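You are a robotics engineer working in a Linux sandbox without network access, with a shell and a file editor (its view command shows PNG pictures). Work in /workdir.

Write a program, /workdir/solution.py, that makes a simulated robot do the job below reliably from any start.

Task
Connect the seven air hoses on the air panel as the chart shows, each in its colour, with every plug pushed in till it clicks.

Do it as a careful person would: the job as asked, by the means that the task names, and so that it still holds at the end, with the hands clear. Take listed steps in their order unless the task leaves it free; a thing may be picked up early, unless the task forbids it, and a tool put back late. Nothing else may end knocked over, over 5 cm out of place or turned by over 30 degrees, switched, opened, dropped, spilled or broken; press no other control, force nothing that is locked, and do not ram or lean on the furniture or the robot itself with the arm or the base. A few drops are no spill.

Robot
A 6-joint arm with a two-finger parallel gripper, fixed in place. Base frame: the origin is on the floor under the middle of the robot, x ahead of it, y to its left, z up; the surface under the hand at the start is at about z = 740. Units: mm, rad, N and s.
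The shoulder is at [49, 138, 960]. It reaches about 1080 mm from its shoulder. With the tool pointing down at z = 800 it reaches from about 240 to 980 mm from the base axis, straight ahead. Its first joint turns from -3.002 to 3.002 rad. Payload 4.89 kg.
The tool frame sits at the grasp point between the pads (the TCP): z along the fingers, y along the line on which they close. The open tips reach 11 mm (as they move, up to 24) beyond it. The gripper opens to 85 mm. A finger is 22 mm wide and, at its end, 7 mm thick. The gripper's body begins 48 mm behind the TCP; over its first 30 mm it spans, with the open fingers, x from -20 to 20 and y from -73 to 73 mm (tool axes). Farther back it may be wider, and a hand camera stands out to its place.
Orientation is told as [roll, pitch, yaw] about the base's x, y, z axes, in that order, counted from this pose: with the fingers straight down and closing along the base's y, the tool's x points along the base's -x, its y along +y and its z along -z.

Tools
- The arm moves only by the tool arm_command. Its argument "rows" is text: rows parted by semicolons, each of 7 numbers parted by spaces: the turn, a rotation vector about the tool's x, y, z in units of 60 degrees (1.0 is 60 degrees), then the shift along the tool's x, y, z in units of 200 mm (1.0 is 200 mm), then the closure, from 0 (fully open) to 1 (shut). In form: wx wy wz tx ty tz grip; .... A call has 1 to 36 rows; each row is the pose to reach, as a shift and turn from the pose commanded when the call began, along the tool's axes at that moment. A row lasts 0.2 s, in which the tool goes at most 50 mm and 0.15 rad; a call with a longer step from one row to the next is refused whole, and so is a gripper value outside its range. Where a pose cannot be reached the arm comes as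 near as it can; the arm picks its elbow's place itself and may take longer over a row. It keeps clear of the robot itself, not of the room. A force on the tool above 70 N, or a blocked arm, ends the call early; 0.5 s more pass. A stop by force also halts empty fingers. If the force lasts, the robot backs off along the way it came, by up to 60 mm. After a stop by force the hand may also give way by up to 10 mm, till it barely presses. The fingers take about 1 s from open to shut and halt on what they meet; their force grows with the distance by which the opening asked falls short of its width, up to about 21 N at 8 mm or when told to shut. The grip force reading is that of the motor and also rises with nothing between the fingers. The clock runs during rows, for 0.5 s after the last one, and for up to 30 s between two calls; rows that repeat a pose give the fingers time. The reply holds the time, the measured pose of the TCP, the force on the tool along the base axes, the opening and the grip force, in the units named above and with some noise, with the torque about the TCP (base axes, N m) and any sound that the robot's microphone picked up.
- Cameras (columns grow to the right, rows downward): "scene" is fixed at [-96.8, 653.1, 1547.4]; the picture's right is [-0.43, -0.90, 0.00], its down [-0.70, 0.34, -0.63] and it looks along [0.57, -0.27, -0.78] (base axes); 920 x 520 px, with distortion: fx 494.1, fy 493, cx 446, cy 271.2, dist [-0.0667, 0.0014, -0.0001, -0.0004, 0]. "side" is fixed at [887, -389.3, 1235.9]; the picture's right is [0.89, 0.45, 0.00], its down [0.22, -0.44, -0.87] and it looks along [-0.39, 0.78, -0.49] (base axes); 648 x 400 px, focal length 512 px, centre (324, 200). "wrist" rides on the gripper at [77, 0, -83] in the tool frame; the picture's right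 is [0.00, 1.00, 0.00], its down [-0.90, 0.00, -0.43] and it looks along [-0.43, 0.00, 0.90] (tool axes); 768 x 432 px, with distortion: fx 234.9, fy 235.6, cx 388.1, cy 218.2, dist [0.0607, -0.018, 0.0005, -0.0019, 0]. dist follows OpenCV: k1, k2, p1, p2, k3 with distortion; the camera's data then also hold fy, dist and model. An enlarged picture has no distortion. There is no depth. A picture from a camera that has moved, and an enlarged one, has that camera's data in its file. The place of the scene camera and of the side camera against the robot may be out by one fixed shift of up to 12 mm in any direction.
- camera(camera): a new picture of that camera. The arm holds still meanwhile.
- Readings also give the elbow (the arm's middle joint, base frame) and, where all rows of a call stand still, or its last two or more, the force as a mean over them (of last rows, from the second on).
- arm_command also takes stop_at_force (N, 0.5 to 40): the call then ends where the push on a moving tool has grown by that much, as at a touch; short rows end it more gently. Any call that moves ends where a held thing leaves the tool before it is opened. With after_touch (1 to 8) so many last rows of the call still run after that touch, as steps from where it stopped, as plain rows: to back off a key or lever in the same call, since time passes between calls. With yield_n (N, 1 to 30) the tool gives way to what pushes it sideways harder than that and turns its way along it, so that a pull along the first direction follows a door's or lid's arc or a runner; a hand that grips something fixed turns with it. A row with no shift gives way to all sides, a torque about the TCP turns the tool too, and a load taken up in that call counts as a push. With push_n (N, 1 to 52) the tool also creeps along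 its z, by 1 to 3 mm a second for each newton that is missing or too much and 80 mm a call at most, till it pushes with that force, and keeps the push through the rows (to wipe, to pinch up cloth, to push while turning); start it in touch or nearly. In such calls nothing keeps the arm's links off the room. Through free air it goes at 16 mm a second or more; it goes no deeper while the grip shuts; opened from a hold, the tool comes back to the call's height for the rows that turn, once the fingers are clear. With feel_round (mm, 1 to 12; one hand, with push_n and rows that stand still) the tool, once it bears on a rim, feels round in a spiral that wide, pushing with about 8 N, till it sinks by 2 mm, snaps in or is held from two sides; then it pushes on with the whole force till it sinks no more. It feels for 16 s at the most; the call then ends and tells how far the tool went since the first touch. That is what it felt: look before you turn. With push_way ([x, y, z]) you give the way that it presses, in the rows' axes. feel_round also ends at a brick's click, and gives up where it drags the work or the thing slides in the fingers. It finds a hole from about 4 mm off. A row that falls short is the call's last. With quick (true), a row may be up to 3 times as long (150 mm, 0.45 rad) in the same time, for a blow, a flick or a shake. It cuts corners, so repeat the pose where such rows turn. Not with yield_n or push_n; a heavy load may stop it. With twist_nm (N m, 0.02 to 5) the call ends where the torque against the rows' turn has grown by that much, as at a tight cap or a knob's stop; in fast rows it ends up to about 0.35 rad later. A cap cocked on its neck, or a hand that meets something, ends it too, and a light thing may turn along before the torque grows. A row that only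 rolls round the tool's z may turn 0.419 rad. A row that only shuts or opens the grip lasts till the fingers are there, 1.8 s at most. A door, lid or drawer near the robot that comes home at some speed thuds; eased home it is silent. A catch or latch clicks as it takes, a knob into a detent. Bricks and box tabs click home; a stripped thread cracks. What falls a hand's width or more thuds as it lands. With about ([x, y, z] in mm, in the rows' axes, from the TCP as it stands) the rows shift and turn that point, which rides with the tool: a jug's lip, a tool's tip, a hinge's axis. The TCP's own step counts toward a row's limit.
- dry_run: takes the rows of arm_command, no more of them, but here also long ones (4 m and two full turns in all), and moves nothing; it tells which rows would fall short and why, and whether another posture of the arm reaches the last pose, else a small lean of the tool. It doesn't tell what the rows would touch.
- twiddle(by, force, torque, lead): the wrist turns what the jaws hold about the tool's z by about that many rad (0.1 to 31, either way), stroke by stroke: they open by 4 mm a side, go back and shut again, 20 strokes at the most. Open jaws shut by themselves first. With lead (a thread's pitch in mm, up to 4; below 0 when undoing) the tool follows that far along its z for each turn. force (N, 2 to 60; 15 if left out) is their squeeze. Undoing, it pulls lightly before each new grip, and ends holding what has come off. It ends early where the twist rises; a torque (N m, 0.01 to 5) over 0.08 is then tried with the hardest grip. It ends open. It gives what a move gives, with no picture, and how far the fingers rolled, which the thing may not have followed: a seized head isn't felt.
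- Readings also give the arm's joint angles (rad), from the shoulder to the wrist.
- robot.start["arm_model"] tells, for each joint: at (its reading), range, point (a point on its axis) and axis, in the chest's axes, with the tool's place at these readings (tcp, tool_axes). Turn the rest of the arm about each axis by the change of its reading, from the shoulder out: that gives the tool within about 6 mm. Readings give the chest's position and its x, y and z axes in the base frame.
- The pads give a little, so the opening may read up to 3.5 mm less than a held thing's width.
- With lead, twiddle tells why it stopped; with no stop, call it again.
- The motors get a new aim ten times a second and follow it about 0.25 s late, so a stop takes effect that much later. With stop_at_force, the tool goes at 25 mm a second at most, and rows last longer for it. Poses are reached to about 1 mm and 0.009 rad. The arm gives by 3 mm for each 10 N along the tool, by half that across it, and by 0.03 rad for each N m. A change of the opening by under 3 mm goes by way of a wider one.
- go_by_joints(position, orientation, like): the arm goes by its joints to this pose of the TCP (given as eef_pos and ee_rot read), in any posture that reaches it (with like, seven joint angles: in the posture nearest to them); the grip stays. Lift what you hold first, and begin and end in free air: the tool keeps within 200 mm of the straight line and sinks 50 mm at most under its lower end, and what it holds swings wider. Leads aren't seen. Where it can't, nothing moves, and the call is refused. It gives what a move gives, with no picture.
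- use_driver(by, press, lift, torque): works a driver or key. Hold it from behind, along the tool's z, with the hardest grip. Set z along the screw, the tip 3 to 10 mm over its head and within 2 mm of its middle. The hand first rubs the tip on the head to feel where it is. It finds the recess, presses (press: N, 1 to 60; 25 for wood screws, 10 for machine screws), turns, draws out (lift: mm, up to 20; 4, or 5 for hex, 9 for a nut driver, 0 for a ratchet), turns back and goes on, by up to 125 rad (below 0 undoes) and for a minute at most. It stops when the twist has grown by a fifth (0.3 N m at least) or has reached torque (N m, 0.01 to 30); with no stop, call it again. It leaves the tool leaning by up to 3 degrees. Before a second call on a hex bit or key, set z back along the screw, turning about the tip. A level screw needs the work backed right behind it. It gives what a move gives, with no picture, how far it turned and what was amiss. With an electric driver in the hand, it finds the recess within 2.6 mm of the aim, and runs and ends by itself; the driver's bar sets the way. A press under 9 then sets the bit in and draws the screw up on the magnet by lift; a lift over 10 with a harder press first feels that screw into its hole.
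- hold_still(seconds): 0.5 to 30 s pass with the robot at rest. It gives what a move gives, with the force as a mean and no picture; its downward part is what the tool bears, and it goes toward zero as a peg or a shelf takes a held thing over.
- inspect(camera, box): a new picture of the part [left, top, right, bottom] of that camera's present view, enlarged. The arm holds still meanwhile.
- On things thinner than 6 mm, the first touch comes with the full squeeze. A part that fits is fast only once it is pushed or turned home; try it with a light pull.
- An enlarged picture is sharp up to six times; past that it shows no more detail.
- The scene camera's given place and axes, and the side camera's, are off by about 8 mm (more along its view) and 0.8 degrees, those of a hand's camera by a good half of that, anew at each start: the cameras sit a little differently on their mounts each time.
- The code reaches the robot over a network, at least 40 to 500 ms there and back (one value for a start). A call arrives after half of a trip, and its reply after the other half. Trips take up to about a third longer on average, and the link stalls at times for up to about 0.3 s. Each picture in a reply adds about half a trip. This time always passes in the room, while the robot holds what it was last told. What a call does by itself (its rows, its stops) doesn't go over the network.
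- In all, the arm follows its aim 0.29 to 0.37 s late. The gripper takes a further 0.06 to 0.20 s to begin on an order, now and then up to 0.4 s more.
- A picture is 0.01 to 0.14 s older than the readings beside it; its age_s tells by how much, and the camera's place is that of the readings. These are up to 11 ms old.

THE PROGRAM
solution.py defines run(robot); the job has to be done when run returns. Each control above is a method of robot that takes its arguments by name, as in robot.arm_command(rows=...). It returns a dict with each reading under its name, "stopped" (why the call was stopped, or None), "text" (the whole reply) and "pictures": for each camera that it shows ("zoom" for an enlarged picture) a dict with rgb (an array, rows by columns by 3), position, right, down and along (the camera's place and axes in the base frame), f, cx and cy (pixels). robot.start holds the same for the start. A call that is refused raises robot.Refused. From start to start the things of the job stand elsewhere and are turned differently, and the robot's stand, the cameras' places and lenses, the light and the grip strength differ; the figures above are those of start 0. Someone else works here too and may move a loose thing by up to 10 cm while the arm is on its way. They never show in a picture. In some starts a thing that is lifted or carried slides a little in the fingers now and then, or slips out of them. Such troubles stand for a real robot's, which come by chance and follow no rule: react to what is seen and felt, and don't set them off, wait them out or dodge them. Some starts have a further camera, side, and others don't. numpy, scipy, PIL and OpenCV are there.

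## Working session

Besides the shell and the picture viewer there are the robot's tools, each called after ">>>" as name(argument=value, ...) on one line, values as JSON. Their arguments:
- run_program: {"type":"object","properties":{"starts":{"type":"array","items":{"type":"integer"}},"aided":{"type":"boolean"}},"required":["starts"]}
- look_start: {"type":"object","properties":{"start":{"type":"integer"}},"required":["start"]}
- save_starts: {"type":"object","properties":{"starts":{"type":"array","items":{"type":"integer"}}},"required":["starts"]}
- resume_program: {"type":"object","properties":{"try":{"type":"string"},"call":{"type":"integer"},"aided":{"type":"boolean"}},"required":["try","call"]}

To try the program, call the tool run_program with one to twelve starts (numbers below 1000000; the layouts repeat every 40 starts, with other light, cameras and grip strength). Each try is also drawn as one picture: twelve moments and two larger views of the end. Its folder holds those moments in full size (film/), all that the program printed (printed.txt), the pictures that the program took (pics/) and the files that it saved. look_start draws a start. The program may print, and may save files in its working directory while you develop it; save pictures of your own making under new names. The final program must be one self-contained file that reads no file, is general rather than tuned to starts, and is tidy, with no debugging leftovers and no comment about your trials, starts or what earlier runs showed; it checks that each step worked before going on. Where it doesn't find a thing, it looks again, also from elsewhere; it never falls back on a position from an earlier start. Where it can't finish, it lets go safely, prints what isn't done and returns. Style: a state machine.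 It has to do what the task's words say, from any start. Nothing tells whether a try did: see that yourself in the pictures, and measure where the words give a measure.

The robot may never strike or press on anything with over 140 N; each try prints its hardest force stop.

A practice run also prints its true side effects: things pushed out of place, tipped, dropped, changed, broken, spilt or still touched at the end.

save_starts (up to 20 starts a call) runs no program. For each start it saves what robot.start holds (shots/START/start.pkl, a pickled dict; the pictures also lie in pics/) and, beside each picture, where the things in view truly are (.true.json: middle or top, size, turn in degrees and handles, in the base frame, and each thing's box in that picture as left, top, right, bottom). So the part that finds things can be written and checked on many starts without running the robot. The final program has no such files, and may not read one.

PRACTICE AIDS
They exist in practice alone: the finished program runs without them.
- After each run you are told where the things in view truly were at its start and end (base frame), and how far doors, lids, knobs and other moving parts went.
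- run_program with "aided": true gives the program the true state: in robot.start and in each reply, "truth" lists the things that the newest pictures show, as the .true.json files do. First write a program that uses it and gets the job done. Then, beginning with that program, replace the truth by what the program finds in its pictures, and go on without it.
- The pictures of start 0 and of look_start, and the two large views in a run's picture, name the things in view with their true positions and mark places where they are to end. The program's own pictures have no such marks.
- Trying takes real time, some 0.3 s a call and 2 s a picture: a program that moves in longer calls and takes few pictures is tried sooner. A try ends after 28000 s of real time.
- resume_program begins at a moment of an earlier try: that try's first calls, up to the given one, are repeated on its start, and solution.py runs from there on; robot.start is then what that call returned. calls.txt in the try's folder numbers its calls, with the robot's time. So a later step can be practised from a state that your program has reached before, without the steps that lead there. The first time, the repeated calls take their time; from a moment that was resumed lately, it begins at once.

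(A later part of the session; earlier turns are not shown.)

```bash
cd /workdir; cat src/f_plan.py
```

```text
# ------------------------------------------------------------------ planning

RETREAT = 45.0
LANDING_ROW = -240.0
# The hand's way while it lays a hose out: the shares that are left of the distance, the height and the tilt.
LAYING_PATH = [(1, 1.15, 1), (1, 1, 1), (0.72, 0.9, 1), (0.5, 0.65, 0.9), (0.33, 0.33, 0.6), (0.2, 0.08, 0.25),
               (0.1, 0.02, 0), (0, 0, 0)]
GRASP_ROLLS = np.radians([0, 8, -8, 12, -12, 16, -16, 24, -24, 40, -40, 60, -60, 90, -90, 135, -135, 180])
# Angles between the tool and the plug's nose, in degrees, each with what speaks against it.
NUMBER_SLANTS = {45: 0.0, 40: 1.0, 49: 1.5, 34: 3.0}
LETTER_SLANTS = {61: 0.0, 55: 0.7, 48: 1.5, 40: 3.0}
STEEPEST_PLUGGING = np.radians(70)
MOVING_SLANTS = {90: 0.0, 75: 0.5, 105: 0.5, 120: 1.5, 135: 2.5}
HOSE_SLANTS = {90: 0.0, 70: 1.0, 110: 1.0, 130: 2.5}
# Openings of the fingers, each with what speaks against it; below EMPTY_GAP they hold nothing.
PLUG_GAPS, HOSE_GAPS, EMPTY_GAP = {32: 0.0, 24: 2.0, 21: 5.0}, {18: 0.0, 12: 2.0}, 0.8


@dataclass
class Grasp:
    """A way to take a plug, or its hose `overhang` behind it; `plug` is the pose of the piece gripped.

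    `bite` is how far the fingers reach past its axis, `crowding` the share of their tips that meet other things.
    """
    plug: Pose
    pose: Pose
    gap: float
    bite: float
    cost: float
    crowding: float = 0.0
    overhang: float = 0.0
    plugs_in: bool = False

    def stand_off(self, distance=45.0):
        return self.pose.shifted(-self.pose.R[:, 2] * distance)


@dataclass
class Hold:
    """A plug in the hand: its pose in the tool frame, and the socket its hose's other end is in.

    With an `overhang` the hand has the hose that far behind the plug, and the pose is that of the piece held.
    """
    plug: Pose
    tether: str = None
    overhang: float = 0.0

    @property
    def length(self):
        """How much hose there is between the hand and the other plug."""
        return HOSE_LENGTH - self.overhang

    def felt_in(self, gap):
        """Whether the fingers' opening is that of what they should hold."""
        return EMPTY_GAP < gap < 12.5 if self.overhang else 12.8 < gap < 18

    def tool_pose(self, middle, nose, side):
        """The tool pose that has the plug at `middle`, pointing along `nose`, the hand toward `side`."""
        R = axes_from(nose, side) @ axes_from(self.plug.R[:, 2], -UP).T
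        return Pose(middle - R @ self.plug.p, R)

    def dangling_tip(self, pose):
        """Where the nose of the other plug hangs while the hose hangs free."""
        plug = pose.carrying(self.plug)
        nose, hand = plug.R[:, 2], plug.R[:, 0]
        return plug.p - level(37 * nose + 27 * hand) - UP * (self.length + 28 + 56 * min(0.0, nose[2]))


class Planner:
    """Chooses poses and paths that the arm reaches and that touch nothing."""

    def __init__(self, arm, room):
        self.arm, self.room = arm, room

    def clearance(self, pose, gap, load=(), spare=14.0):
        """The least distance from solid things and from hoses; far below zero if out of reach."""
        links = self.arm.kinematics.links(pose, spare)
        if links is None:
            return -1e3, -1e3
        hand = hand_spheres(round(gap))
        solid, soft = self.room.clearances(np.r_[np.c_[pose.apply(hand[:, :3]), hand[:, 3]], links,
                                                 np.reshape(load, (-1, 4))])
        return solid.min(), soft.min()

    def reaches(self, poses):
        return all(self.arm.kinematics.links(pose, 6.0) is not None for pose in self.arm.trace(poses, 25, 0.15))

    def path_cost(self, poses, gap, hold=None, dangling=False):
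        """Grows with a path's length and with its nearness to hoses; infinite if it can't be taken."""
        path = self.arm.trace(poses, 25, 0.15)
        reached = [self.arm.kinematics.links(pose, 3.0) is not None for pose in path]
        first = int(np.argmax(reached))
        if first > 4 or not all(reached[first:]):
            return np.inf
        path = path[first:]
        done = np.cumsum([0] + [np.linalg.norm(b.p - a.p) + 100 * turn_between(a, b) for a, b in zip(path, path[1:])])
        cost, solids = done[-1], []
        for pose in path:
            load = []
            if hold:
                plug = pose.carrying(hold.plug)
                drooping = plug.p + (plug.R[:, 2] - UP) * 0.7 * hold.overhang
                load = [(*point, 6) for point in (*on_axis(plug, [-16, 19]), drooping)]
                if dangling:
                    tip = hold.dangling_tip(pose)
                    load += [(*(tip + UP * z), 22) for z in range(22, 260, 40)]
                    cost += max(0.0, BENCH_FRONT + 90 - self.room.panel.local(tip)[1])
                if hold.tether:
                    cost += 40 * max(0.0, self.hose_needed(hold.tether, plug) - hold.length + 25)
            solid, soft = self.clearance(pose, gap, load, spare=3.0)
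            solids.append(solid)
            cost += (12 if dangling else 3) * max(0.0, 35 - soft) + 30 * max(0.0, 5 - soft)
        needed = np.minimum(15, np.minimum(solids[0] + 0.2 * done, solids[-1] + 0.2 * (done[-1] - done)))
        return cost if np.all(np.array(solids) >= needed - 1) else np.inf

    def hose_needed(self, tether, plug):
        """About how much hose it takes to reach from a seated plug to this one without pulling."""
        start, end = self.room.outlet(tether), on_axis(plug, [-FERRULE_END])[0]
        bends = np.array([angle_between(UP, end - start), angle_between(plug.R[:, 2], end - start)])
        return np.linalg.norm(end - start) + 16 * (bends - np.sin(bends)).sum()

    def route(self, goal, gap, hold=None, dangling=False):
        """The poses to pass on the way to the goal, or None."""
        start, panel = self.arm.aim, self.room.panel

        def raised(pose, height, front):
            pull = max(0.0, panel.local(pose.p)[1] - front)
            return pose.shifted(UP * max(0.0, height - pose.p[2]) - panel.R[:, 1] * pull)

        def length(poses):
            return sum(np.linalg.norm(b.p - a.p) for a, b in zip([start] + poses, poses))

        if self.arm.kinematics.links(goal, 3.0) is None:
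            return None
        options, level_with = [[goal]], max(start.p[2], goal.p[2])
        for front, rise in itertools.product((np.inf, -130, -200, -250), (0, 50, 100, 160, 240)):
            options.append([raised(start, level_with + rise, front), raised(goal, level_with + rise, front), goal])
        best, least = None, np.inf
        for poses in sorted(options, key=length):
            if length(poses) < least - 150 and (cost := self.path_cost([start] + poses, gap, hold, dangling)) < least:
                best, least = poses, cost
        if best is None:
            costed = ((self.path_cost([start] + poses, gap, hold, dangling), poses) for poses in self.detours(goal))
            clear = list(itertools.islice((option for option in costed if np.isfinite(option[0])), 5))
            best = min(clear, key=lambda option: option[0])[1] if clear else None
        return best

    def detours(self, goal):
        """Ways to the goal through a pose beside the straight line, ever farther from it."""
        start, draw = self.arm.aim, np.random.default_rng(0).uniform
        for spread in np.linspace(0.4, 1.2, 250):
            middle = self.arm.between(start, goal, draw(0.25, 0.75))
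            place = middle.p + spread * draw([-150, -150, -30], [150, 150, 200])
            via = self.arm.kinematics.rolled(place, unit(middle.R[:, 2] + spread * draw(-0.6, 0.6, 3) - UP * 0.2),
                                             self.arm.kinematics.roll(middle))
            if self.arm.kinematics.links(via) is not None:
                yield [start.shifted(UP * draw(0, 60)), via, goal.shifted(UP * draw(0, 60)), goal]

    def viewpoints(self, target, distance, zenith, bearing=-np.pi / 2):
        """Tool poses to look at the target from, the nearest to the wish first."""
        changes = itertools.product((0, 50, 110), np.radians([0, 12, -12, 25]), np.radians([0, -30, 30, -60, 60]))
        for farther, lower, aside in sorted(changes, key=lambda c: c[0] / 200 + abs(c[1]) + abs(c[2]) / 2):
            pose = self.arm.looking_at(target, distance + farther, self.room.panel.yaw + bearing + aside,
                                       min(zenith + lower, 1.15))
            if min(self.clearance(pose, FULL_GAP)) > 25:
                yield pose

    def grasp(self, plug, views, slants, gaps=PLUG_GAPS):
        """The best way to take the plug with the tool at one of these angles to its nose, or None."""
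        nose, options, best = plug.R[:, 2], [], None
        for (slant, extra), roll, side in itertools.product(slants.items(), GRASP_ROLLS, (1, -1)):
            top = turn(nose, roll) @ axes_from(nose, UP + [1e-6, 0, 0])[:, 0]
            slant = side * np.radians(slant)
            R = axes_from(nose, top) @ plug_in_hand(slant, 0).R.T
            if R[2, 2] < -0.4 and (side > 0 or slant < -STEEPEST_PLUGGING):
                options.append((extra + 25 * abs(R[2, 1]) + abs(roll) + (side < 0), len(options), slant, R))
        for base, _, slant, R in sorted(options):
            if best is not None and base >= best.cost:
                break
            for gap, narrow in gaps.items():
                if grasp := self.deepest_grasp(plug, slant, R, gap):
                    grasp.crowding = self.crowding(grasp, views)
                    grasp.cost += base + narrow + 30 * grasp.crowding
                    if best is None or grasp.cost < best.cost:
                        best = grasp
        return best

    def deepest_grasp(self, plug, slant, R, gap):
        """Slides the fingers down over the plug as far as there is room."""
        for bite in np.arange(10, 3.9 if abs(slant) < STEEPEST_PLUGGING else 0.9, -0.5):
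            shallow = 0.4 * (10 - bite) + (3.0 if gap in PLUG_GAPS else 0.5) * max(0.0, 4.5 - bite)
            grasp = Grasp(plug, Pose(plug.p - R @ plug_in_hand(slant, bite).p, R), gap, bite, shallow)
            solid, soft = self.clearance(grasp.pose, gap, spare=14.0 if gap > 22 else 8.0)
            if solid < -bite:
                return None
            if solid >= (1.3 if gap in PLUG_GAPS else 0.0):
                away, away_soft = self.clearance(grasp.stand_off(), gap, spare=6.0)
                grasp.cost += 0.15 * max(0.0, 20 - min(soft, away_soft)) + max(0.0, -min(soft, away_soft))
                return grasp if away > 4 else None
        return None

    def crowding(self, grasp, views):
        """The share of the fingertips' area that would come down on what all views show as a hose or a plug."""
        across = np.r_[-7:0:2, 1:8:2]
        across = across + np.sign(across) * grasp.gap / 2
        way = grasp.pose.apply([grid(np.arange(-10, 11, 5), across, FINGER_TIP - back) for back in (0, 3, 6, 10, 15)])
        filled = np.min([view.sample(clutter(view, self.room), way) for view in views], axis=0)
        return float((filled.max(0) if len(views) > 1 else filled[1]).mean())

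    def hose_grasp(self, seen, colour):
        """The best way to take the hose a little behind its plug, or None."""
        points, options = trace_hose(seen, colour), []
        for k in range(2, len(points) - 1, 2):
            piece = plug_pose(points[k], points[k - 1] - points[k + 1])
            if grasp := self.grasp(piece, seen.views, HOSE_SLANTS, HOSE_GAPS):
                grasp.overhang = TRACE_START + k * TRACE_STEP
                options.append(grasp)
        return min(options, key=lambda grasp: grasp.cost + grasp.overhang / 15, default=None)

    def lifting(self, hold):
        """The poses that lift a plug till the rest of its hose hangs free, or None."""
        start, panel = self.arm.aim, self.room.panel
        plug = start.carrying(hold.plug)
        changes = itertools.product((0, -70, 70, -140, 140), (0, -70, 70, -140, 140, -210, -280), (0, 0.5, -0.5),
                                    (0, 0.7, -0.3))
        for du, dv, swing, dip in sorted(changes, key=lambda c: np.hypot(1.5 * c[0], c[1]) + 90 * np.abs(c[2:]).sum()):
            aside = panel.R @ [du, dv, 0]
            nose = heading(azimuth(plug.R[:, 2]) + swing) * np.cos(dip) - UP * np.sin(dip)
            top = hold.tool_pose(plug.p + aside + UP * (hold.length + 85), nose, UP)
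            if self.arm.kinematics.links(top) is None or panel.local(plug.p + aside)[1] < min(
                    BENCH_FRONT + 50, panel.local(plug.p)[1] - 1):
                continue
            poses = [start.shifted(UP * 20 + aside / 14), top]
            if np.isfinite(self.path_cost(poses, self.arm.gap, hold)):
                return poses
        return None

    def laying(self, hold, landing, goal, tilt):
        """Poses that set the dangling plug down on `landing` and draw the hose out till the tool is at the goal.

        At first the hand is tilted about the held plug by the rotation vector `tilt`.
        """
        middle = goal.apply(hold.plug.p)

        def tilted(share):
            R = turn(tilt, share)
            return Pose(middle + R @ (goal.p - middle), R @ goal.R)

        start = landing - hold.dangling_tip(tilted(1))
        return [tilted(share).shifted(level(start) * out + UP * start[2] * height) for out, height, share in LAYING_PATH]

    def landing(self, link):
        """Where to lay a hose's free plug: in front of the panel, to the left of those already there."""
        panel = self.room.panel
        taken = [panel.local(other.free)[0] for other in self.room.half_joined()]
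        own = SOCKETS[link.number][0]
        return panel.apply([max(own - 75, min(own + 65, 130, *(u - 85 for u in taken))), LANDING_ROW, 0])

    def lean(self, hold, name):
        """What speaks against plugging into this socket with this hold, and the side the hand best leans to."""
        wish = np.radians(170 if name in NUMBERS else -90)
        best = (np.inf, None)
        reach = 170 if name in NUMBERS and str(int(name) - 1) in self.room.plugged else 70
        for change in sorted(np.radians(range(-reach, reach + 1, 10)), key=abs):
            if 10 * abs(change) >= best[0]:
                break
            side = heading(self.room.panel.yaw + wish + change)
            seated = hold.tool_pose(self.room.socket(name) + UP * BODY_HALF, -UP, side)
            solid, soft = np.min([self.clearance(pose, 24) for pose in
                                  (seated, seated.shifted(UP * 40), seated.shifted(-seated.R[:, 2] * RETREAT))], axis=0)
            cost = 10 * abs(change) + 3 * max(0.0, 1 - solid) + 0.2 * max(0.0, 15 - soft)
            if solid > -2 and cost < best[0]:
                best = (cost, side)
        return best

    def plugging_slants(self, name):
        """The slants with which the hand can plug into this socket, each with what speaks against it."""
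        slants = {}
        for slant, extra in (NUMBER_SLANTS if name in NUMBERS else LETTER_SLANTS).items():
            cost, side = self.lean(Hold(plug_in_hand(np.radians(slant), 6.0)), name)
            if side is not None:
                slants[slant] = extra + cost
        return slants


def plug_in_hand(slant, bite):
    """A plug's pose in the tool frame, with the fingers reaching `bite` past its axis and short of its nose."""
    frame = Pose(UP * FINGER_TIP, axes_from([np.sin(slant), 0, np.cos(slant)], -UP))
    return Pose(frame.apply([bite - FINGER_HALF_WIDTH * abs(np.cos(slant)), 0,
                             FINGER_HALF_WIDTH * abs(np.sin(slant)) - 8.5]), frame.R)


def work_order(links, plugged):
    """The links in the order of work, each once for every plug of it that isn't in yet.

    Links that cross form a group. Its numbers are plugged from right to left, so that the hand leans
    over empty sockets. Then come its letters, the farthest aside first, so that no hose has to
    swing round a plug that is already in.
    """
    def swing(link):
        return abs(SOCKETS[link.letter][0] - SOCKETS[link.number][0] - 30)

    order, group, rest = [], [], sorted(links, key=lambda link: link.number)
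    while rest:
        group.append(rest.pop())
        if all(other.letter < link.letter for other in rest for link in group):
            order += [link for link in group if link.number not in plugged]
            order += [link for link in sorted(group, key=swing, reverse=True) if link.letter not in plugged]
            group = []
    return order
```

```bash
cd /workdir; cat src/a_geom.py src/c_arm.py
```

```text
"""Connects the seven air hoses of the air panel as its chart shows.

Lengths are in mm, angles in rad, forces in N. The panel's frame has its origin on the bench
under socket 4, u along the numbered row (1 to 7), v toward the chart and z up.
"""
import itertools
from dataclasses import dataclass
from enum import Enum, auto
from functools import lru_cache

import cv2
import numpy as np
from scipy.optimize import least_squares
from scipy.spatial import cKDTree
from scipy.spatial.transform import Rotation

# ------------------------------------------------------------------ the things of the job

BENCH_Z = 740.0
NUMBERS, LETTERS = "1234567", "ABCDEFG"
COLOURS = ("blue", "yellow", "red")
SOCKETS = {name: np.array([34.0 * (i - 3), 0.0, 49.3]) for i, name in enumerate(NUMBERS)}
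SOCKETS.update({name: np.array([u, -106.0, 45.3])
                for name, u in zip(LETTERS, (-168.0, -126.0, -62.0, 30.0, 86.0, 124.0, 176.0))})
BORE_RADIUS, RING_RADIUS = 4.8, 9.5
PLATE_TOP, BENCH_FRONT = 10.0, -290.0
# Solid parts of the panel: u from, u to, v from, v to, height, brightness seen from above.
PANEL_PARTS = (
    (-200, 200, -204, 48, PLATE_TOP, 0.8), (-192, 192, -85, -18, 35, 1.0),
    (-148, 148, 0, 18, 32, 0.7), (-123, 123, -15, 42, 39, 0.8), (-116, 116, 17, 42, 52, 0.15),
    (-184, -110, -122, -90, 36, 0.25), (-178, -116, -180, -122, 36, 0.45),
    (-96, 44, -120, -92, 36, 0.55), (-76, -48, -120, -92, 36, 0.25), (16, 44, -120, -92, 36, 0.25),
    (71, 139, -140, -90, 36, 0.15), (80, 130, -178, -140, 30, 0.8),
    (163, 189, -119, -93, 36, 0.25), (169, 183, -168, -119, 30, 0.55))
# Brass silencers and the orange nozzle, which look much like plugs.
LOOKALIKES = [(u, 9, 23) for u in (-142, -130, 130, 142)] + [(176, v, 23) for v in (-126, -140, -154)]

# A plug: a coloured hexagonal body between a steel nose and a steel ferrule, measured along its axis.
BODY_HALF, BODY_RADIUS, NOSE_TIP, FERRULE_END = 12.0, 7.0, 25.0, 22.0
PLUG_CORNERS = np.array([[radius * np.cos(a), radius * np.sin(a), side * along] for side in (-1, 1)
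                         for radius, along in ((7.9, 11.1), (7.2, 11.8)) for a in np.radians(range(30, 390, 60))])
PLUG_ENDS = np.array([(16, 4.3), (19, 4.3), (22, 4.3), (-18, 5.8), (-22, 4.5), (-26, 4), (-31, 4)], float)
HOSE_LENGTH = 300.0
# The chart: a leaning board with a row of colour tiles and lines between two rows of nodes.
CHART_LEAN, CHART_HALF_WIDTH, CHART_HEIGHT, CHART_DEPTH = np.radians(30), 212.0, 303.0, 230.0
TILE_MIDDLES, TILE_HALF, TILE_ROW = 58.0 * np.arange(-3, 4), 27.0, 36.0
NUMBER_ROW, LETTER_ROW = 218.0, 124.0

UP = np.array([0.0, 0.0, 1.0])
TOOL_DOWN = np.diag([-1.0, 1.0, -1.0])


# ------------------------------------------------------------------ geometry

def unit(v):
    v = np.asarray(v, float)
    return v / np.maximum(np.linalg.norm(v, axis=-1, keepdims=True), 1e-12)


def turn(axis, angle):
    return Rotation.from_rotvec(np.asarray(axis, float) * angle).as_matrix()


def heading(angle):
    return np.array([np.cos(angle), np.sin(angle), 0.0])


def level(v):
    return np.asarray(v, float) * [1, 1, 0]


def azimuth(v):
    return float(np.arctan2(v[1], v[0]))


def wrap(angle):
    return (angle + np.pi) % (2 * np.pi) - np.pi


def angle_between(a, b):
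    return float(np.arccos(np.clip(unit(a) @ unit(b), -1, 1)))


def axes_from(z, x):
    """Right-handed axes with this z, and x as near to the given one as can be."""
    z = unit(z)
    x = unit(x - z * (x @ z))
    return np.array([x, np.cross(z, x), z]).T


@dataclass
class Pose:
    p: np.ndarray
    R: np.ndarray

    def apply(self, points):
        return np.asarray(points, float) @ self.R.T + self.p

    def local(self, points):
        return (np.asarray(points, float) - self.p) @ self.R

    def shifted(self, by):
        return Pose(self.p + by, self.R)

    def carrying(self, other):
        return Pose(self.apply(other.p), self.R @ other.R)

    def seeing(self, other):
        return Pose(self.local(other.p), self.R.T @ other.R)

    @property
    def yaw(self):
        return azimuth(self.R[:, 0])


def upright(x, y, z, yaw):
    return Pose(np.array([x, y, z], float), turn(UP, yaw))


# ------------------------------------------------------------------ pictures

class View:
    """A picture with its camera; `mount` corrects the camera's place and axes."""

    def __init__(self, picture, mount=None, gains=None):
        self.rgb = np.ascontiguousarray(picture["rgb"][..., :3])
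        self.given = Pose(np.array(picture["position"], float),
                          axes_from(np.array(picture["along"], float), np.array(picture["right"], float)))
        self.focal = np.array([picture["f"], picture.get("fy", picture["f"])], float)
        self.centre = np.array([picture["cx"], picture["cy"]], float)
        self.dist = np.array(picture.get("dist", np.zeros(5)), float)
        self.size = np.array(self.rgb.shape[1::-1])
        self.gains = np.ones(3, np.float32) if gains is None else gains
        self.cache = {}
        self.remount(np.zeros(6) if mount is None else mount)

    def remount(self, mount):
        self.pose = Pose(self.given.apply(mount[:3]), self.given.R @ turn(mount[3:6], 1.0))

    def project(self, points):
        """Pixels of the points; those behind or far beside the camera land outside the picture."""
        d = self.pose.local(points)
        depth = np.maximum(d[..., 2], 1e-3)
        x, y = d[..., 0] / depth, d[..., 1] / depth
        r2 = x * x + y * y
        if self.dist.any():
            k1, k2, p1, p2, _ = self.dist
            r = np.minimum(r2, 3.6)
            gain = 1 + k1 * r + k2 * r * r
            x, y = (x * gain + (2 * p1 * x * y + p2 * (r + 2 * x * x)) * (r2 < 3.6),
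                    y * gain + (2 * p2 * x * y + p1 * (r + 2 * y * y)) * (r2 < 3.6))
        return np.clip(np.stack([x, y], -1) * self.focal + self.centre, -3e4, 3e4)

    def rays(self, pixels):
        q = (np.asarray(pixels, float).reshape(-1, 2) - self.centre) / self.focal
        if self.dist.any():
            q = cv2.undistortPoints(q[:, None], np.eye(3), self.dist)[:, 0]
        return unit(np.c_[q, np.ones(len(q))]) @ self.pose.R.T

    def inside(self, pixels, margin=0):
        return np.all((pixels >= margin) & (pixels <= self.size - 1 - margin), axis=-1)

    def pixels_per_mm(self, point):
        return self.focal[0] / max(self.pose.local(point)[2], 1.0)

    def sample(self, image, points):
        return read_pixels(image, self.project(points))

    def balanced(self):
        if "balanced" not in self.cache:
            self.cache["balanced"] = self.rgb.astype(np.float32) * self.gains
        return self.cache["balanced"]


def read_pixels(image, pixels):
    """The image's values at fractional pixels of any array shape; zero outside."""
    flat = np.asarray(pixels, np.float32).reshape(-1, 2)
    padded = np.zeros((-(-max(len(flat), 1) // 1024) * 1024, 2), np.float32)
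    padded[:len(flat)] = flat
    values = cv2.remap(image, padded.reshape(-1, 1024, 2), None, cv2.INTER_LINEAR)
    return values.reshape(len(padded), -1)[:len(flat)].reshape(np.shape(pixels)[:-1] + image.shape[2:])


def grid(xs, ys, z):
    gx, gy = np.meshgrid(xs, ys)
    return np.stack([gx, gy, np.full(gx.shape, float(z))], -1)


def brassiness(rgb):
    r, g, b = np.moveaxis(rgb, -1, 0)
    return (np.minimum(r, 1.25 * g) - b) / (np.maximum(r, b) + 25)


# ------------------------------------------------------------------ the arm

FULL_GAP = 85.0
FINGER_TIP, FINGER_HALF_WIDTH = 24.0, 11.0
# By how many mm the arm gives way to each newton.
GIVE = 0.27


class Kinematics:
    """Joint angles and link places of the arm, elbow up, from the robot's own model."""

    def __init__(self, start):
        model = start["arm_model"]
        point, self.limits = np.array(model["point"]), np.array(model["range"])[[1, 3, 4, 6]]
        radial, across = heading(model["at"][0]), np.array(model["axis"][1])
        self.base = np.array(start["chest position"]) + point[0]

        def in_plane(v):
            return float(np.hypot(v @ radial, v[2]))

        self.upper, self.fore = in_plane(point[3] - point[1]), in_plane(point[4] - point[3])
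        self.offset = float((point[5] - point[0]) @ across)
        last, tcp = point[6] - point[5], np.array(model["tcp"]) - point[5]
        tool_z = np.array(model["axis"][6])
        self.link = float(np.linalg.norm(last - tool_z * (last @ tool_z)))
        self.tool = float(tcp @ tool_z)

    def wrist(self, p, z):
        """The wrist's middle, the arm plane's radial and normal, and the wrist link's direction."""
        middle = p - z * self.tool
        out = middle - self.base
        radial = heading(azimuth(out) - np.arcsin(min(1.0, self.offset / np.hypot(*out[:2]))))
        across = np.array([-radial[1], radial[0], 0.0])
        return middle, radial, across, unit(np.cross(z, across))

    def roll(self, pose):
        """The last joint's angle."""
        link = self.wrist(pose.p, pose.R[:, 2])[3]
        return float(np.arctan2(link @ pose.R[:, 1], -link @ pose.R[:, 0]))

    def rolled(self, p, z, roll):
        """The pose at p with this tool z and this angle of the last joint."""
        return Pose(p, axes_from(z, -self.wrist(p, z)[3]) @ turn(UP, roll))

    def links(self, pose, spare=12.0):
        """Spheres (x, y, z, radius) round the wrist and forearm, or None if out of reach."""
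        middle, radial, across, link = self.wrist(pose.p, pose.R[:, 2])
        second = middle - link * self.link
        first = second - across * self.offset
        out, rise = (first - self.base) @ radial, first[2] - self.base[2]
        span = np.hypot(out, rise)
        if not 190 < span < self.upper + self.fore - spare or out < 100 or abs(pose.R[:, 2] @ across) > 0.92:
            return None
        bend = np.arccos((span ** 2 - self.upper ** 2 - self.fore ** 2) / (2 * self.upper * self.fore))
        lift = np.arctan2(out, rise) - np.arctan2(self.fore * np.sin(bend), self.upper + self.fore * np.cos(bend))
        pitch = lift + bend - np.arctan2(-link[2], link @ radial)
        angles = np.array([lift, bend, wrap(pitch - 1.8) + 1.8, self.roll(pose)])
        meets_body = lift < -0.38 + 0.22 * max(0.0, azimuth(radial) - 0.45)
        if meets_body or np.any(angles < self.limits[:, 0] + 0.05) or np.any(angles > self.limits[:, 1] - 0.05):
            return None
        elbow = self.base + self.upper * (radial * np.sin(lift) + UP * np.cos(lift))
        places = [middle, middle - pose.R[:, 2] * 25, second, second - link * 20, (first + second) / 2, first,
                  0.75 * first + 0.25 * elbow, (first + elbow) / 2]
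        return np.c_[places, [48, 48, 48, 48, 45, 56, 45, 45]]


@lru_cache(maxsize=None)
def hand_spheres(gap):
    """Spheres (x, y, z, radius) in the tool frame that cover the hand; fingertips first."""
    half, drop = gap / 2, 13 * (gap / FULL_GAP) ** 3
    spheres = [(x, side * (half + 3.5), 20.5 - drop, 3.5) for side in (-1, 1) for x in (-8, -3, 3, 8)]
    spheres += [(x, side * (half + y), FINGER_TIP - drop, 0) for side in (-1, 1) for y in (0, 7)
                for x in (-FINGER_HALF_WIDTH, FINGER_HALF_WIDTH)]
    for side in (-1, 1):
        spheres += [(x, side * (half + 6.5), z - drop, 6.5) for x in (-5, 5) for z in (11, 3, -5, -13)]
        for k in (0, 1 / 3, 2 / 3, 1):
            for x in (-9, 9):
                spheres.append((x, side * ((half + 7) * (1 - k) + 13 * k), -24 - drop * (1 - k) - 50 * k, 9))
                spheres.append((x, side * ((half + 27) * (1 - k) + (54 + half / 5) * k), -26 - 42 * k, 9))
        spheres += [(0, side * 12, -67, 19), (0, side * 28, -85, 19), (-43, side * 7, -96, 17),
                    (-43, side * 7, -110, 17)]
    spheres += [(*heading(a)[:2] * 24, -116, 16) for a in np.arange(0, 6.2, np.pi / 4)]
    spheres += [(0, 0, z, 41) for z in (-140, -165, -190, -215)]
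    return np.array(spheres + [(54, 0, -114, 11), (81, 0, -101, 20)], float)


class Arm:
    """Moves the tool along paths of poses and takes pictures."""

    def __init__(self, robot):
        self.robot, self.kinematics = robot, Kinematics(robot.start)
        self.clicked = self.popped = False
        self.take(robot.start)
        self.aim, self.closure = self.pose, 1 - min(1.0, self.gap / FULL_GAP)
        self.first_views = {name: View(picture) for name, picture in robot.start["pictures"].items()}
        self.lens = self.pose.seeing(self.first_views["wrist"].given)
        self.mount, self.gains = np.zeros(6), None

    def take(self, reply):
        self.reply = reply
        self.pose = Pose(np.array(reply["eef_pos"], float),
                         Rotation.from_euler("xyz", reply["ee_rot"]).as_matrix() @ TOOL_DOWN)
        self.gap = float(reply["finger_gap"])
        self.force = np.array(reply.get("mean force", reply["wrist_force"]), float)
        heard = " ".join(line for line in reply["text"].splitlines() if line.startswith("heard"))
        self.clicked |= "snap" in heard or "click" in heard
        self.popped |= "pop" in heard

    def send(self, poses, gap=None, **options):
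        """One call with a row for each pose. True unless something stopped it."""
        if gap is not None:
            self.closure = max(0.0, 1 - gap / FULL_GAP)
        rows = [[*Rotation.from_matrix(self.aim.R.T @ pose.R).as_rotvec() / (np.pi / 3),
                 *self.aim.local(pose.p) / 200, self.closure] for pose in poses]
        self.take(self.robot.arm_command(rows="; ".join(" ".join(f"{v:.5f}" for v in row) for row in rows),
                                         **options))
        stopped = bool(self.reply["stopped"]) or "out of reach" in self.reply["text"]
        resting = len(poses) > 1 and poses[-1] is poses[-2] and np.linalg.norm(self.force) < 2
        astray = np.linalg.norm(self.pose.p - poses[-1].p) > 5 or turn_between(self.pose, poses[-1]) > 0.03
        self.aim = self.pose if stopped or resting and astray else poses[-1]
        return not stopped

    def between(self, a, b, share):
        """A pose on the way from a to b that keeps the last joint inside its range."""
        za, zb = a.R[:, 2], b.R[:, 2]
        z = turn(unit(np.cross(za, zb)), angle_between(za, zb) * share) @ za
        roll = self.kinematics.roll(a) * (1 - share) + self.kinematics.roll(b) * share
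        return self.kinematics.rolled(a.p + (b.p - a.p) * share, z, roll)

    def trace(self, poses, step, swing):
        """The path through the poses, cut into pieces of at most `step` mm and `swing` rad."""
        path = [poses[0]]
        for a, b in zip(poses, poses[1:]):
            count = max(1, int(np.ceil(max(np.linalg.norm(b.p - a.p) / step, turn_between(a, b) / swing,
                                           abs(self.kinematics.roll(b) - self.kinematics.roll(a)) / swing))))
            path += [self.between(a, b, k / count) for k in range(1, count + 1)]
        return path

    def move(self, *poses, speed=220.0, gap=None, rest=0, **options):
        """Goes through the poses, easing in and out. True unless something stopped it."""
        step, swing = speed * 0.2, min(0.135, 0.03 + speed / 1500)
        path = self.trace([self.aim, *poses], step / 6, swing / 6)
        done = np.cumsum([0] + [max(np.linalg.norm(b.p - a.p) / step, turn_between(a, b) / swing)
                                for a, b in zip(path, path[1:])])
        ramp = 2 if speed > 60 else 0
        count = max(1, int(np.ceil(done[-1] + min(ramp, done[-1]))))
        pace = np.minimum(np.minimum(np.arange(1, count + 1), np.arange(count, 0, -1)) / (ramp + 1), 1)
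        rows = []
        for at in np.interp(np.cumsum(pace) / pace.sum() * done[-1], done, np.arange(len(path)))[:-1]:
            k = min(int(at), len(path) - 2)
            rows.append(self.between(path[k], path[k + 1], at - k))
        rows += [poses[-1]] * (1 + rest)
        return all(self.send(rows[k:k + 36], gap, **options) for k in range(0, len(rows), 36))

    def home_in(self, goal):
        """Closes in on the goal along the fingers, making good the error of their tips stage by stage.

        Where they meet something they stop and ease off. Returns how far short of the goal they are.
        """
        shift, tips, ahead = np.zeros(3), UP * FINGER_TIP, goal.R[:, 2]
        for distance, speed in ((12, 55), (4, 55), (0, 20)):
            stage = goal.shifted(-ahead * distance)
            if not self.move(stage.shifted(shift), speed=speed):
                return np.inf
            if np.linalg.norm(self.force) > 3.5:
                self.move(self.aim.shifted(self.force * GIVE), speed=20)
                break
            shift += stage.apply(tips) - self.pose.apply(tips)
        return (goal.apply(tips) - self.pose.apply(tips)) @ ahead

    def grip(self, gap):
        self.send([self.aim] * 2, gap)

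    def camera_view(self, pose):
        """What the hand camera would cover with the tool at this pose (no pixels)."""
        view = View.__new__(View)
        view.__dict__.update(self.first_views["wrist"].__dict__, given=pose.carrying(self.lens), cache={})
        view.remount(self.mount)
        return view

    def looking_at(self, target, distance, bearing, zenith, raised=0.2):
        """The tool pose that puts the camera `distance` from the target, toward `bearing` and
        `zenith` off the vertical, with the target `raised` rad above the picture's middle."""
        side = np.cross(UP, heading(bearing))
        lens = axes_from(turn(side, zenith + raised) @ -UP, -side)
        place = target + turn(side, zenith) @ UP * distance
        R = lens @ self.lens.R.T
        return Pose(place - R @ self.lens.p, R)

    def picture(self, points=None, margin=0.0):
        """A hand camera picture, enlarged on the points if there are any."""
        if points is None:
            return self.hand_view(self.robot.camera(camera="wrist")["pictures"]["wrist"])
        view, points = self.camera_view(self.pose), np.reshape(points, (-1, 3))
        pixels, pad = view.project(points), margin * view.pixels_per_mm(points.mean(0))
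        low, high = np.clip(pixels.min(0) - pad, 0, view.size), np.clip(pixels.max(0) + pad, 0, view.size)
        half = view.size / 2 * np.clip(((high - low) / view.size).max(), 1 / 6, 0.9)
        middle = np.clip((low + high) / 2, half, view.size - half)
        box = [int(round(v)) for v in (*(middle - half), *(middle + half))]
        return self.hand_view(self.robot.inspect(camera="wrist", box=box)["pictures"]["zoom"])

    def hand_view(self, picture):
        """Places the camera by the tool's own reading, so that eye and hand share one frame."""
        return View({**picture, "position": self.pose.apply(self.lens.p)}, self.mount, self.gains)


def turn_between(a, b):
    return float(np.arccos(np.clip(((a.R * b.R).sum() - 1) / 2, -1, 1)))
```

```bash
cd /workdir; cat src/d_plugs.py src/e_room.py
```

```text
# ------------------------------------------------------------------ seeing plugs and hoses

PLUG_SLACK = np.array([5, 5, 5, 0.6, 0.6, 0.5])
# A hose is traced in steps of this length, from this far behind its plug's middle.
TRACE_STEP, TRACE_START = 6.0, 26.0


def colour_share(view, colour):
    """For each pixel, how much of it is filled with this hose colour (0 to 1)."""
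    if colour not in view.cache:
        r, g, b = np.moveaxis(cv2.GaussianBlur(view.balanced(), (0, 0), 0.7), -1, 0)
        strength, stray, peak = {"blue": (b - r, np.maximum(g - 0.75 * b, 0) * 2, b),
                                 "yellow": ((r + g) / 2 - b, np.maximum(np.abs(g - 0.85 * r) - 0.15 * r, 0) * 3, r),
                                 "red": (r - (g + b) / 2, np.maximum(np.abs(g - b) - 0.08 * r, 0) * 2, r)}[colour]
        near = np.ones((7, 7), np.uint8)
        pure = cv2.dilate(np.clip(((strength - stray) / (peak + 20) - 0.26) / 0.1, 0, 1), near)
        strength = np.maximum(strength - stray, 0)
        view.cache[colour] = pure * np.clip((strength / (cv2.dilate(strength, near) + 1) - 0.3) / 0.4, 0, 1)
    return view.cache[colour]


def colourful(view):
    """For each pixel, how much of it is filled with any hose colour (0 to 1)."""
    return np.minimum(sum(colour_share(view, colour) for colour in COLOURS), 1)


def plug_pose(middle, nose, roll=0.0):
    """A plug's frame: the middle of its body, z toward its nose, x out of the flat on top."""
    return Pose(np.array(middle, float), axes_from(nose, UP + [1e-6, 0, 0]) @ turn(UP, roll))


def on_axis(plug, distances):
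    return plug.p + np.outer(distances, plug.R[:, 2])


def outline(view, plug):
    """The body's outline in the picture: its corners and each side's outward normal."""
    pixels = view.project(plug.apply(PLUG_CORNERS))
    corners = pixels[cv2.convexHull(pixels.astype(np.float32), returnPoints=False)[:, 0]]
    return corners, unit((np.roll(corners, -1, 0) - corners)[:, ::-1] * [1, -1])


def outside_by(view, plug, pixels):
    corners, normals = outline(view, plug)
    return (pixels @ normals.T - (corners * normals).sum(1)).max(1) / view.pixels_per_mm(plug.p)


def plug_edges(view, colour, plug, reach):
    """Pixels of the coloured edge near the body's outline, and how many places were searched."""
    corners, normals = outline(view, plug)
    scale, closed = view.pixels_per_mm(plug.p), np.r_[corners, corners[:1]]
    along = np.r_[0, np.cumsum(np.linalg.norm(np.diff(closed, axis=0), axis=1))]
    at = (np.arange(72) + 0.5) / 72 * along[-1]
    places = np.c_[np.interp(at, along, closed[:, 0]), np.interp(at, along, closed[:, 1])]
    normals = normals[np.searchsorted(along, at) - 1]
    steel = view.project(on_axis(plug, PLUG_ENDS[:, 0]))
    free = (np.linalg.norm(places[:, None] - steel, axis=-1) > PLUG_ENDS[:, 1] * scale).all(1)
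    free &= view.inside(places, reach * scale)
    steps = np.linspace(-1, 1, 25) * max(reach * scale, 2.5)
    profile = read_pixels(colour_share(view, colour), places[:, None] + normals[:, None] * steps[:, None])
    fall = (profile[:, :-1] >= 0.5) & (profile[:, 1:] < 0.5)
    k = np.where(fall, np.abs(steps[:-1]), np.inf).argmin(1)
    before, after = profile[np.arange(72), k], profile[np.arange(72), k + 1]
    offset = steps[k] + (steps[1] - steps[0]) * (before - 0.5) / np.maximum(before - after, 1e-3)
    return (places + normals * offset[:, None])[free & fall.any(1)], max(int(free.sum()), 20)


def fit_plug(views, colour, guess, slack):
    """The plug's pose that suits its outline in all views, and the worst view's match (0 to 1).

    `slack` tells how far the guess may be out along and about the plug's x, y and z. Further unknowns are
    by how many pixels blur has eaten into the outline and by how many mm each view but the last is out.
    """
    def pose(x):
        return Pose(guess.apply(x[:3]), guess.R @ turn(x[3:6], 1.0))

    def as_seen(x):
        plug, shifts = pose(x), np.r_[x[7:], 0, 0].reshape(-1, 2)
        return [plug.shifted(view.pose.R[:, :2] @ shift) for view, shift in zip(views, shifts)]

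    def errors(x):
        return [outside_by(view, plug, pixels) + x[6] / scale
                for view, plug, (pixels, _), scale in zip(views, as_seen(x), edges, scales)]

    def misfit(x):
        error = np.concatenate(errors(x))
        return np.r_[error / (1 + (error * 6 / reach) ** 2) ** 0.3, x[:6] / slack * 0.4, x[6] * 0.8, x[7:] * 1.2]

    x, scales = np.zeros(5 + 2 * len(views)), [view.pixels_per_mm(guess.p) for view in views]
    steps = np.r_[1, 1, 1, 0.1, 0.1, 0.2, np.ones(len(x) - 6)]
    for reach in (6.0, 3.5, 1.8, 1.2):
        edges = [plug_edges(view, colour, plug, reach) for view, plug in zip(views, as_seen(x))]
        x = least_squares(misfit, x, x_scale=steps, max_nfev=12, ftol=1e-3).x
    match = min((np.abs(error) < 0.4 + 0.5 / scale).sum() / count
                for error, (_, count), scale in zip(errors(x), edges, scales))
    return pose(x), float(match) * (np.linalg.norm(x[7:]) < 2.5)


def hose_behind(view, colour, plug):
    """How clearly a hose leaves the plug's tail, past a steel ferrule, with none at its nose."""
    share = colour_share(view, colour)
    across = unit(np.cross(plug.R[:, 2], plug.p - view.pose.p))
    band = on_axis(plug, [-25, -28, -31, 26, 29, 32])[:, None] + np.outer([-3, -1.5, 0, 1.5, 3], across)
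    hose = view.sample(share, band).max(1)
    return float(hose[:3].mean() - 0.5 * hose[3:].mean())


def shows_steel(view, colour, plug):
    """Whether the whole plug is in the picture, with no colour on its nose and on its ferrule."""
    share = colour_share(view, colour)
    return (view.inside(view.project(on_axis(plug, [-28, NOSE_TIP]))).all()
            and view.sample(share, on_axis(plug, [20, 22, 24])).mean() < 0.4
            and view.sample(share, on_axis(plug, [-17, -18.5, -20])).min() < 0.5)


@dataclass
class Sighting:
    """A loose plug and the pictures that show it; `paired` if its hose visibly ends in another loose plug."""
    plug: Pose
    views: list
    match: float
    paired: bool = False


def guess_plug(view, colour, pixel, pitch, room):
    """A rough pose of a plug whose body shows at this pixel and whose nose dips by `pitch`."""
    share, ray = colour_share(view, colour), view.rays(pixel)[0]
    body = np.array([(y, s) for y in (-5, 0, 5) for s in (-9, -4, 4, 9)], float)
    bare = np.array([(y, s) for y in (-11, 11) for s in (-9, 0, 9)] + [(0, 19), (0, 24), (0, -18)], float)
    middle, scored = room.resting_place(view.pose.p, ray, BODY_RADIUS + 20 * np.sin(pitch)), []
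    for yaw in np.radians(range(0, 360, 10)):
        plug = plug_pose(middle, heading(yaw) * np.cos(pitch) - UP * np.sin(pitch))
        axes = np.array([unit(np.cross(plug.R[:, 2], ray)), plug.R[:, 2]])
        score = view.sample(share, middle + body @ axes).mean() - view.sample(share, middle + bare @ axes).mean()
        scored.append((score + 0.5 * hose_behind(view, colour, plug), yaw, plug))
    return max(scored)[2]


def plug_at(view, colour, pixel, room):
    """The plug whose body shows at this pixel, lying flat or leaning on its nose, or None."""
    best, best_score = None, 0.0
    for pitch in (0.0, 0.3, 0.6):
        slack = np.array([3, 8, 3, 0.5, 0.15, 0.2] if pitch else [0.5, 8, 8, 0.5, 0.01, 0.03])
        plug, match = fit_plug([view], colour, guess_plug(view, colour, pixel, pitch, room), slack)
        hose = hose_behind(view, colour, plug)
        score = match + 0.3 * hose - 0.12 * (pitch > 0)
        if match > 0.55 and hose > 0.3 and score > best_score and shows_steel(view, colour, plug):
            best, best_score = Sighting(plug, [view], match), score
        if best_score > 1.15:
            break
    return best


def loose_plugs(view, colour, room):
    """All plugs of this colour that lie loose in the picture."""
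    if (colour, "plugs") in view.cache:
        return view.cache[colour, "plugs"]
    mask = (colour_share(view, colour) > 0.5).astype(np.uint8)
    depth = cv2.GaussianBlur(cv2.distanceTransform(mask, cv2.DIST_L2, 5), (0, 0), 1.5)
    peaks = np.argwhere((depth >= cv2.dilate(depth, np.ones((5, 5), np.uint8))) & (depth > 1.5))[:, ::-1]
    fixed = room.panel.apply(LOOKALIKES + [place + UP * z for name, place in SOCKETS.items()
                                           for z in ((-3, 7, 17) if name in room.plugged else (-3,))])
    tried, found = list(view.project(fixed)), []
    for pixel in sorted(peaks, key=lambda p: -depth[p[1], p[0]]):
        ray = view.rays(pixel)[0]
        if ray[2] > -0.25:
            continue
        middle = room.resting_place(view.pose.p, ray, BODY_RADIUS)
        scale = view.pixels_per_mm(middle)
        if (not 4 < depth[pixel[1], pixel[0]] / scale < 12 or room.chart_distance(middle[None])[0] < 0
                or room.panel.local(middle)[1] < BENCH_FRONT - 25 or not view.inside(pixel, 10 * scale)
                or np.linalg.norm(np.array(tried) - pixel, axis=1).min() < 11 * scale):
            continue
        tried.append(pixel)
        if seen := plug_at(view, colour, pixel, room):
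            found.append(seen)
    pieces = cv2.connectedComponents(cv2.dilate(mask, np.ones((3, 3), np.uint8)))[1]
    tails = [np.clip(view.project(on_axis(seen.plug, [-28])[0]), 0, view.size - 1).astype(int) for seen in found]
    hoses = [pieces[row, column] for column, row in tails]
    for seen, hose in zip(found, hoses):
        seen.paired = hose > 0 and hoses.count(hose) == 2
    view.cache[colour, "plugs"] = found
    return found


def clutter(view, room):
    """For each pixel, how much of it is filled with a hose or a plug, the steel of loose plugs included."""
    if "clutter" not in view.cache:
        filled = view.cache["clutter"] = colourful(view).copy()
        for seen in [seen for colour in COLOURS for seen in loose_plugs(view, colour, room)]:
            tail, nose = view.project(on_axis(seen.plug, [-20, 20])).round().astype(int).tolist()
            cv2.line(filled, tuple(tail), tuple(nose), 1.0, int(10 * view.pixels_per_mm(seen.plug.p)) + 1)
    return view.cache["clutter"]


def locate_plug(first, view, colour, room):
    """The plug of a first sighting, placed in space by a second picture; None if it has moved or is hidden."""
    views, best = [*first.views, view], None
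    eyes = np.array([first.views[0].pose.p, view.pose.p])
    for second in loose_plugs(view, colour, room):
        rays = unit(np.array([first.plug.p, second.plug.p]) - eyes)
        depths = np.linalg.lstsq(rays.T * [1, -1], eyes[1] - eyes[0], rcond=None)[0]
        nearest = eyes + rays * depths[:, None]
        if np.linalg.norm(nearest[0] - nearest[1]) > 4 or np.linalg.norm(nearest[1] - second.plug.p) > 45:
            continue
        for pitch, roll in itertools.product((0.0, 0.45, 0.9, 1.3), (0.0, np.pi / 6)):
            nose = unit(level(first.plug.R[:, 2] + second.plug.R[:, 2])) * np.cos(pitch) - UP * np.sin(pitch)
            plug, match = fit_plug(views, colour, plug_pose(nearest.mean(0), nose, roll), PLUG_SLACK)
            if best is None or match > best.match:
                best = Sighting(plug, views, match)
            if match > 0.9:
                break
    return best if best and best.match > 0.55 else None


def confirm_plug(seen, view, colour, room):
    """The sighting made sharper by a close picture; None if the plug has moved or is hidden."""
    plug, match = fit_plug([*seen.views, view], colour, seen.plug, PLUG_SLACK)
    if match < 0.5:
        return None
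    if abs(plug.R[2, 2]) < 0.06 and room.height_above(plug) < 1.6:
        plug = plug_pose(plug.p, level(plug.R[:, 2]))
    hover, ray = room.height_above(plug), plug.p - view.pose.p
    return Sighting(plug.shifted(-ray / min(ray[2], -80.0) * hover) if hover < 1.6 else plug, seen.views, match)


def trace_hose(seen, colour):
    """Points along the hose from the plug's tail on, TRACE_STEP apart, as far as all views show it."""
    shares = [cv2.GaussianBlur(colour_share(view, colour), (0, 0), 1.5 * view.pixels_per_mm(seen.plug.p))
              for view in seen.views]

    def shown(points):
        return np.array([view.sample(share, points) for view, share in zip(seen.views, shares)])

    bends = grid(*[np.linspace(-0.6, 0.6, 9)] * 2, 0).reshape(-1, 3)[:, :2]
    paths, scores = on_axis(seen.plug, [TRACE_STEP - TRACE_START, -TRACE_START])[None], np.zeros(1)
    for _ in range(18):
        ahead = unit(paths[:, -1] - paths[:, -2])
        aside = unit(np.cross(ahead, UP + [1e-6, 0, 0]))
        turns = bends @ np.stack([aside, np.cross(ahead, aside)], 1)
        ends = (paths[:, -1:] + TRACE_STEP * unit(ahead[:, None] + turns)).reshape(-1, 3)
        scores = (scores[:, None] - 1.5 * (bends ** 2).sum(1)).ravel() + shown(ends).mean(0)
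        keep = np.argsort(-scores)[:100]
        paths, scores = np.concatenate([paths[keep // len(bends)], ends[keep, None]], 1), scores[keep]
    points = paths[0, 1:]
    lost = np.convolve(shown(points).min(0) < 0.4, [1, 1], "valid") > 1
    return points[:np.argmax(np.r_[lost, True]) + (not lost.any())]


def seated_plug(view, colour, socket):
    """How much of a plug of this colour shows on the socket (0 to 1)."""
    plug = plug_pose(socket + UP * BODY_HALF, -UP)
    across = unit(np.cross(UP, plug.p - view.pose.p))
    body = on_axis(plug, [-9, -5, 0, 5])[:, None] + np.outer([-5, -2.5, 0, 2.5, 5], across)
    return float(view.sample(colour_share(view, colour), body).mean())


# ------------------------------------------------------------------ the chart

def chart_face(chart):
    """The board's own frame: x to the right from the middle of its foot, y up its face."""
    return Pose(chart.p, chart.R @ turn([1, 0, 0], np.pi / 2 - CHART_LEAN))


def find_chart(view, panel):
    """Where the chart stands behind the panel, found by its row of tiles, or None."""
    scale = view.pixels_per_mm(panel.apply([0, 150, 30]))
    edge = TILE_MIDDLES[-1] + TILE_HALF

    def marks(xs, ys):
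        return chart_face(upright(0, 0, 0, 0)).apply(grid(xs, ys, 0).reshape(-1, 3))

    def search(blur, inner, outer, around, reach, step, turns):
        image = cv2.GaussianBlur(colourful(view), (0, 0), blur * scale)
        shifts = around + grid(*[np.arange(-r, r + step / 2, step) for r in reach], 0).reshape(-1, 3) @ panel.R.T
        best = []
        for yaw in turns:
            inside, beside = (view.sample(image, shifts[:, None] + points @ turn(UP, yaw).T).mean(1)
                              for points in (inner, outer))
            best.append(((inside - beside).max(), yaw, upright(*shifts[(inside - beside).argmax()], yaw)))
        return max(best)

    rim = [TILE_ROW - TILE_HALF + 3, TILE_ROW + TILE_HALF - 3]
    inner = np.r_[marks(TILE_MIDDLES, rim), marks(np.r_[TILE_MIDDLES - 24, TILE_MIDDLES + 24], [TILE_ROW])]
    outer = np.r_[marks(TILE_MIDDLES[::2], [-10, 82]), marks([-edge - 18, edge + 18], [20, 36, 52])]
    _, yaw, chart = search(6, inner, outer, panel.apply([0, 220, 0]), (400, 180), 12,
                           panel.yaw + np.radians(np.arange(-45, 46, 3)))
    outer = np.r_[marks(TILE_MIDDLES, [rim[0] - 6, rim[1] + 6]), marks([-edge - 3, edge + 3], [20, 36, 52]),
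                  marks(TILE_MIDDLES[1:] - 29, [TILE_ROW])]
    for reach, step, blur in ((20, 2.0, 2.0), (3, 0.5, 1.2)):
        score, yaw, chart = search(blur, inner, outer, chart.p, (reach, reach), step,
                                   yaw + np.arange(-10, 11) * step / 300)
    return chart if score > 0.3 else None


def read_links(view, chart):
    """The hoses that the chart asks for, or None if it can't be read for sure."""
    face, links = chart_face(chart), []
    for number, middle in zip(NUMBERS, TILE_MIDDLES):
        tile = face.apply(grid(middle + np.arange(-20, 21, 4), TILE_ROW + np.arange(-20, 21, 4), 0))
        colour = max(COLOURS, key=lambda c: view.sample(colour_share(view, c), tile).mean())
        drawn = []
        for letter in LETTERS:
            line = np.linspace([SOCKETS[number][0], NUMBER_ROW, 0], [SOCKETS[letter][0], LETTER_ROW, 0], 40)[3:-3]
            band = face.apply(line[:, None] + np.outer([-2, 0, 2], unit(np.cross(line[1] - line[0], UP))))
            drawn.append(view.sample(colour_share(view, colour), band).max(1).mean())
        second, first = np.sort(drawn)[-2:]
        if first < 0.55 or second > first - 0.12:
            return None
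        links.append(Link(number, LETTERS[int(np.argmax(drawn))], colour))
    return links if len({link.letter for link in links}) == len(LETTERS) else None


# ------------------------------------------------------------------ keeping clear of things

@dataclass(eq=False)
class Link:
    """A hose as the chart asks for it; `free` is where its other plug lies while only one is in."""
    number: str
    letter: str
    colour: str
    free: np.ndarray = None


class Room:
    """The bench, the panel, the chart and the hoses plugged in so far."""

    def __init__(self, panel):
        self.panel, self.chart = panel, None
        self.links, self.plugged = [], set()
        self.rebuild()

    def seated(self, link):
        return [name for name in (link.number, link.letter) if name in self.plugged]

    def half_joined(self):
        return [link for link in self.links if len(self.seated(link)) == 1]

    def rebuild(self, in_work=None):
        """Takes in the seated plugs and their hoses, but for the hose in work."""
        parts = [part[:5] for part in PANEL_PARTS]
        for name, (u, v, top) in SOCKETS.items():
            parts.append((u - RING_RADIUS, u + RING_RADIUS, v - RING_RADIUS, v + RING_RADIUS, top))
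            if name in self.plugged:
                parts.append((u - 7.5, u + 7.5, v - 7.5, v + 7.5, top + BODY_HALF + FERRULE_END))
        self.boxes = np.array(parts, float)
        t = np.linspace(0, 1, 31)[:, None]
        hoses = [np.full((1, 3), 1e5)]
        for link in self.links:
            ends = [self.outlet(name) for name in self.seated(link)]
            if len(ends) == 2:
                rise = np.sqrt(HOSE_LENGTH ** 2 - ((ends[1] - ends[0]) ** 2).sum()) * 0.44
                hoses.append(ends[0] + (ends[1] - ends[0]) * t * t * (3 - 2 * t) + UP * rise * 4 * t * (1 - t))
            elif ends and link is not in_work:
                hoses.append(ends[0] + (link.free - ends[0]) * t + UP * 100 * t * (1 - t) ** 2)
        self.hoses = cKDTree(np.concatenate(hoses))

    def socket(self, name):
        return self.panel.apply(SOCKETS[name])

    def outlet(self, name):
        """Where the hose leaves a plug seated in this socket."""
        return self.socket(name) + UP * (BODY_HALF + FERRULE_END)

    def beside_boxes(self, points):
        u, v, z = self.panel.local(points).T[:, :, None]
        u0, u1, v0, v1, top = self.boxes.T
        return np.maximum(u0 - u, u - u1), np.maximum(v0 - v, v - v1), z - top

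    def surface(self, points):
        """The height of whatever is under the points."""
        du, dv, _ = self.beside_boxes(np.reshape(points, (-1, 3)))
        return self.panel.p[2] + np.where((du < 0) & (dv < 0), self.boxes[:, 4], 0).max(1)

    def resting_place(self, origin, ray, height):
        """Where the ray comes down to this height above the panel or the bench."""
        places = origin + np.outer((self.panel.p[2] + height + np.arange(54, -1, -1) - origin[2]) / ray[2], ray)
        return places[np.argmax(places[:, 2] - height <= self.surface(places) + 1e-6)]

    def height_above(self, plug):
        """How far a plug's body and nose are from resting on what is under the nose."""
        dip = abs(plug.R[2, 2])
        lowest = plug.p[2] - max(BODY_RADIUS + 11 * dip, 4.3 + 23 * dip)
        return lowest - self.surface(on_axis(plug, [0, 10, 20])).min()

    def chart_distance(self, points):
        if self.chart is None:
            return np.full(len(points), np.inf)
        x, y, z = self.chart.local(points).T
        return np.max([np.abs(x) - CHART_HALF_WIDTH, y - CHART_DEPTH, z - CHART_HEIGHT * np.cos(CHART_LEAN),
                       z * np.sin(CHART_LEAN) - y * np.cos(CHART_LEAN)], axis=0)

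    def clearances(self, spheres):
        """Each sphere's distance from anything solid, and from the arching hoses."""
        points, radii = spheres[:, :3], spheres[:, 3]
        solid = np.minimum(points[:, 2] - self.panel.p[2], self.chart_distance(points))
        low = solid - radii < 150
        if low.any():
            gaps = np.array(self.beside_boxes(points[low]))
            boxes = np.linalg.norm(np.maximum(gaps, 0), axis=0) + np.minimum(gaps.max(0), 0)
            solid[low] = np.minimum(solid[low], boxes.min(1))
        return solid - radii, np.minimum(self.hoses.query(points)[0] - radii - 2.5, 1e3)
```

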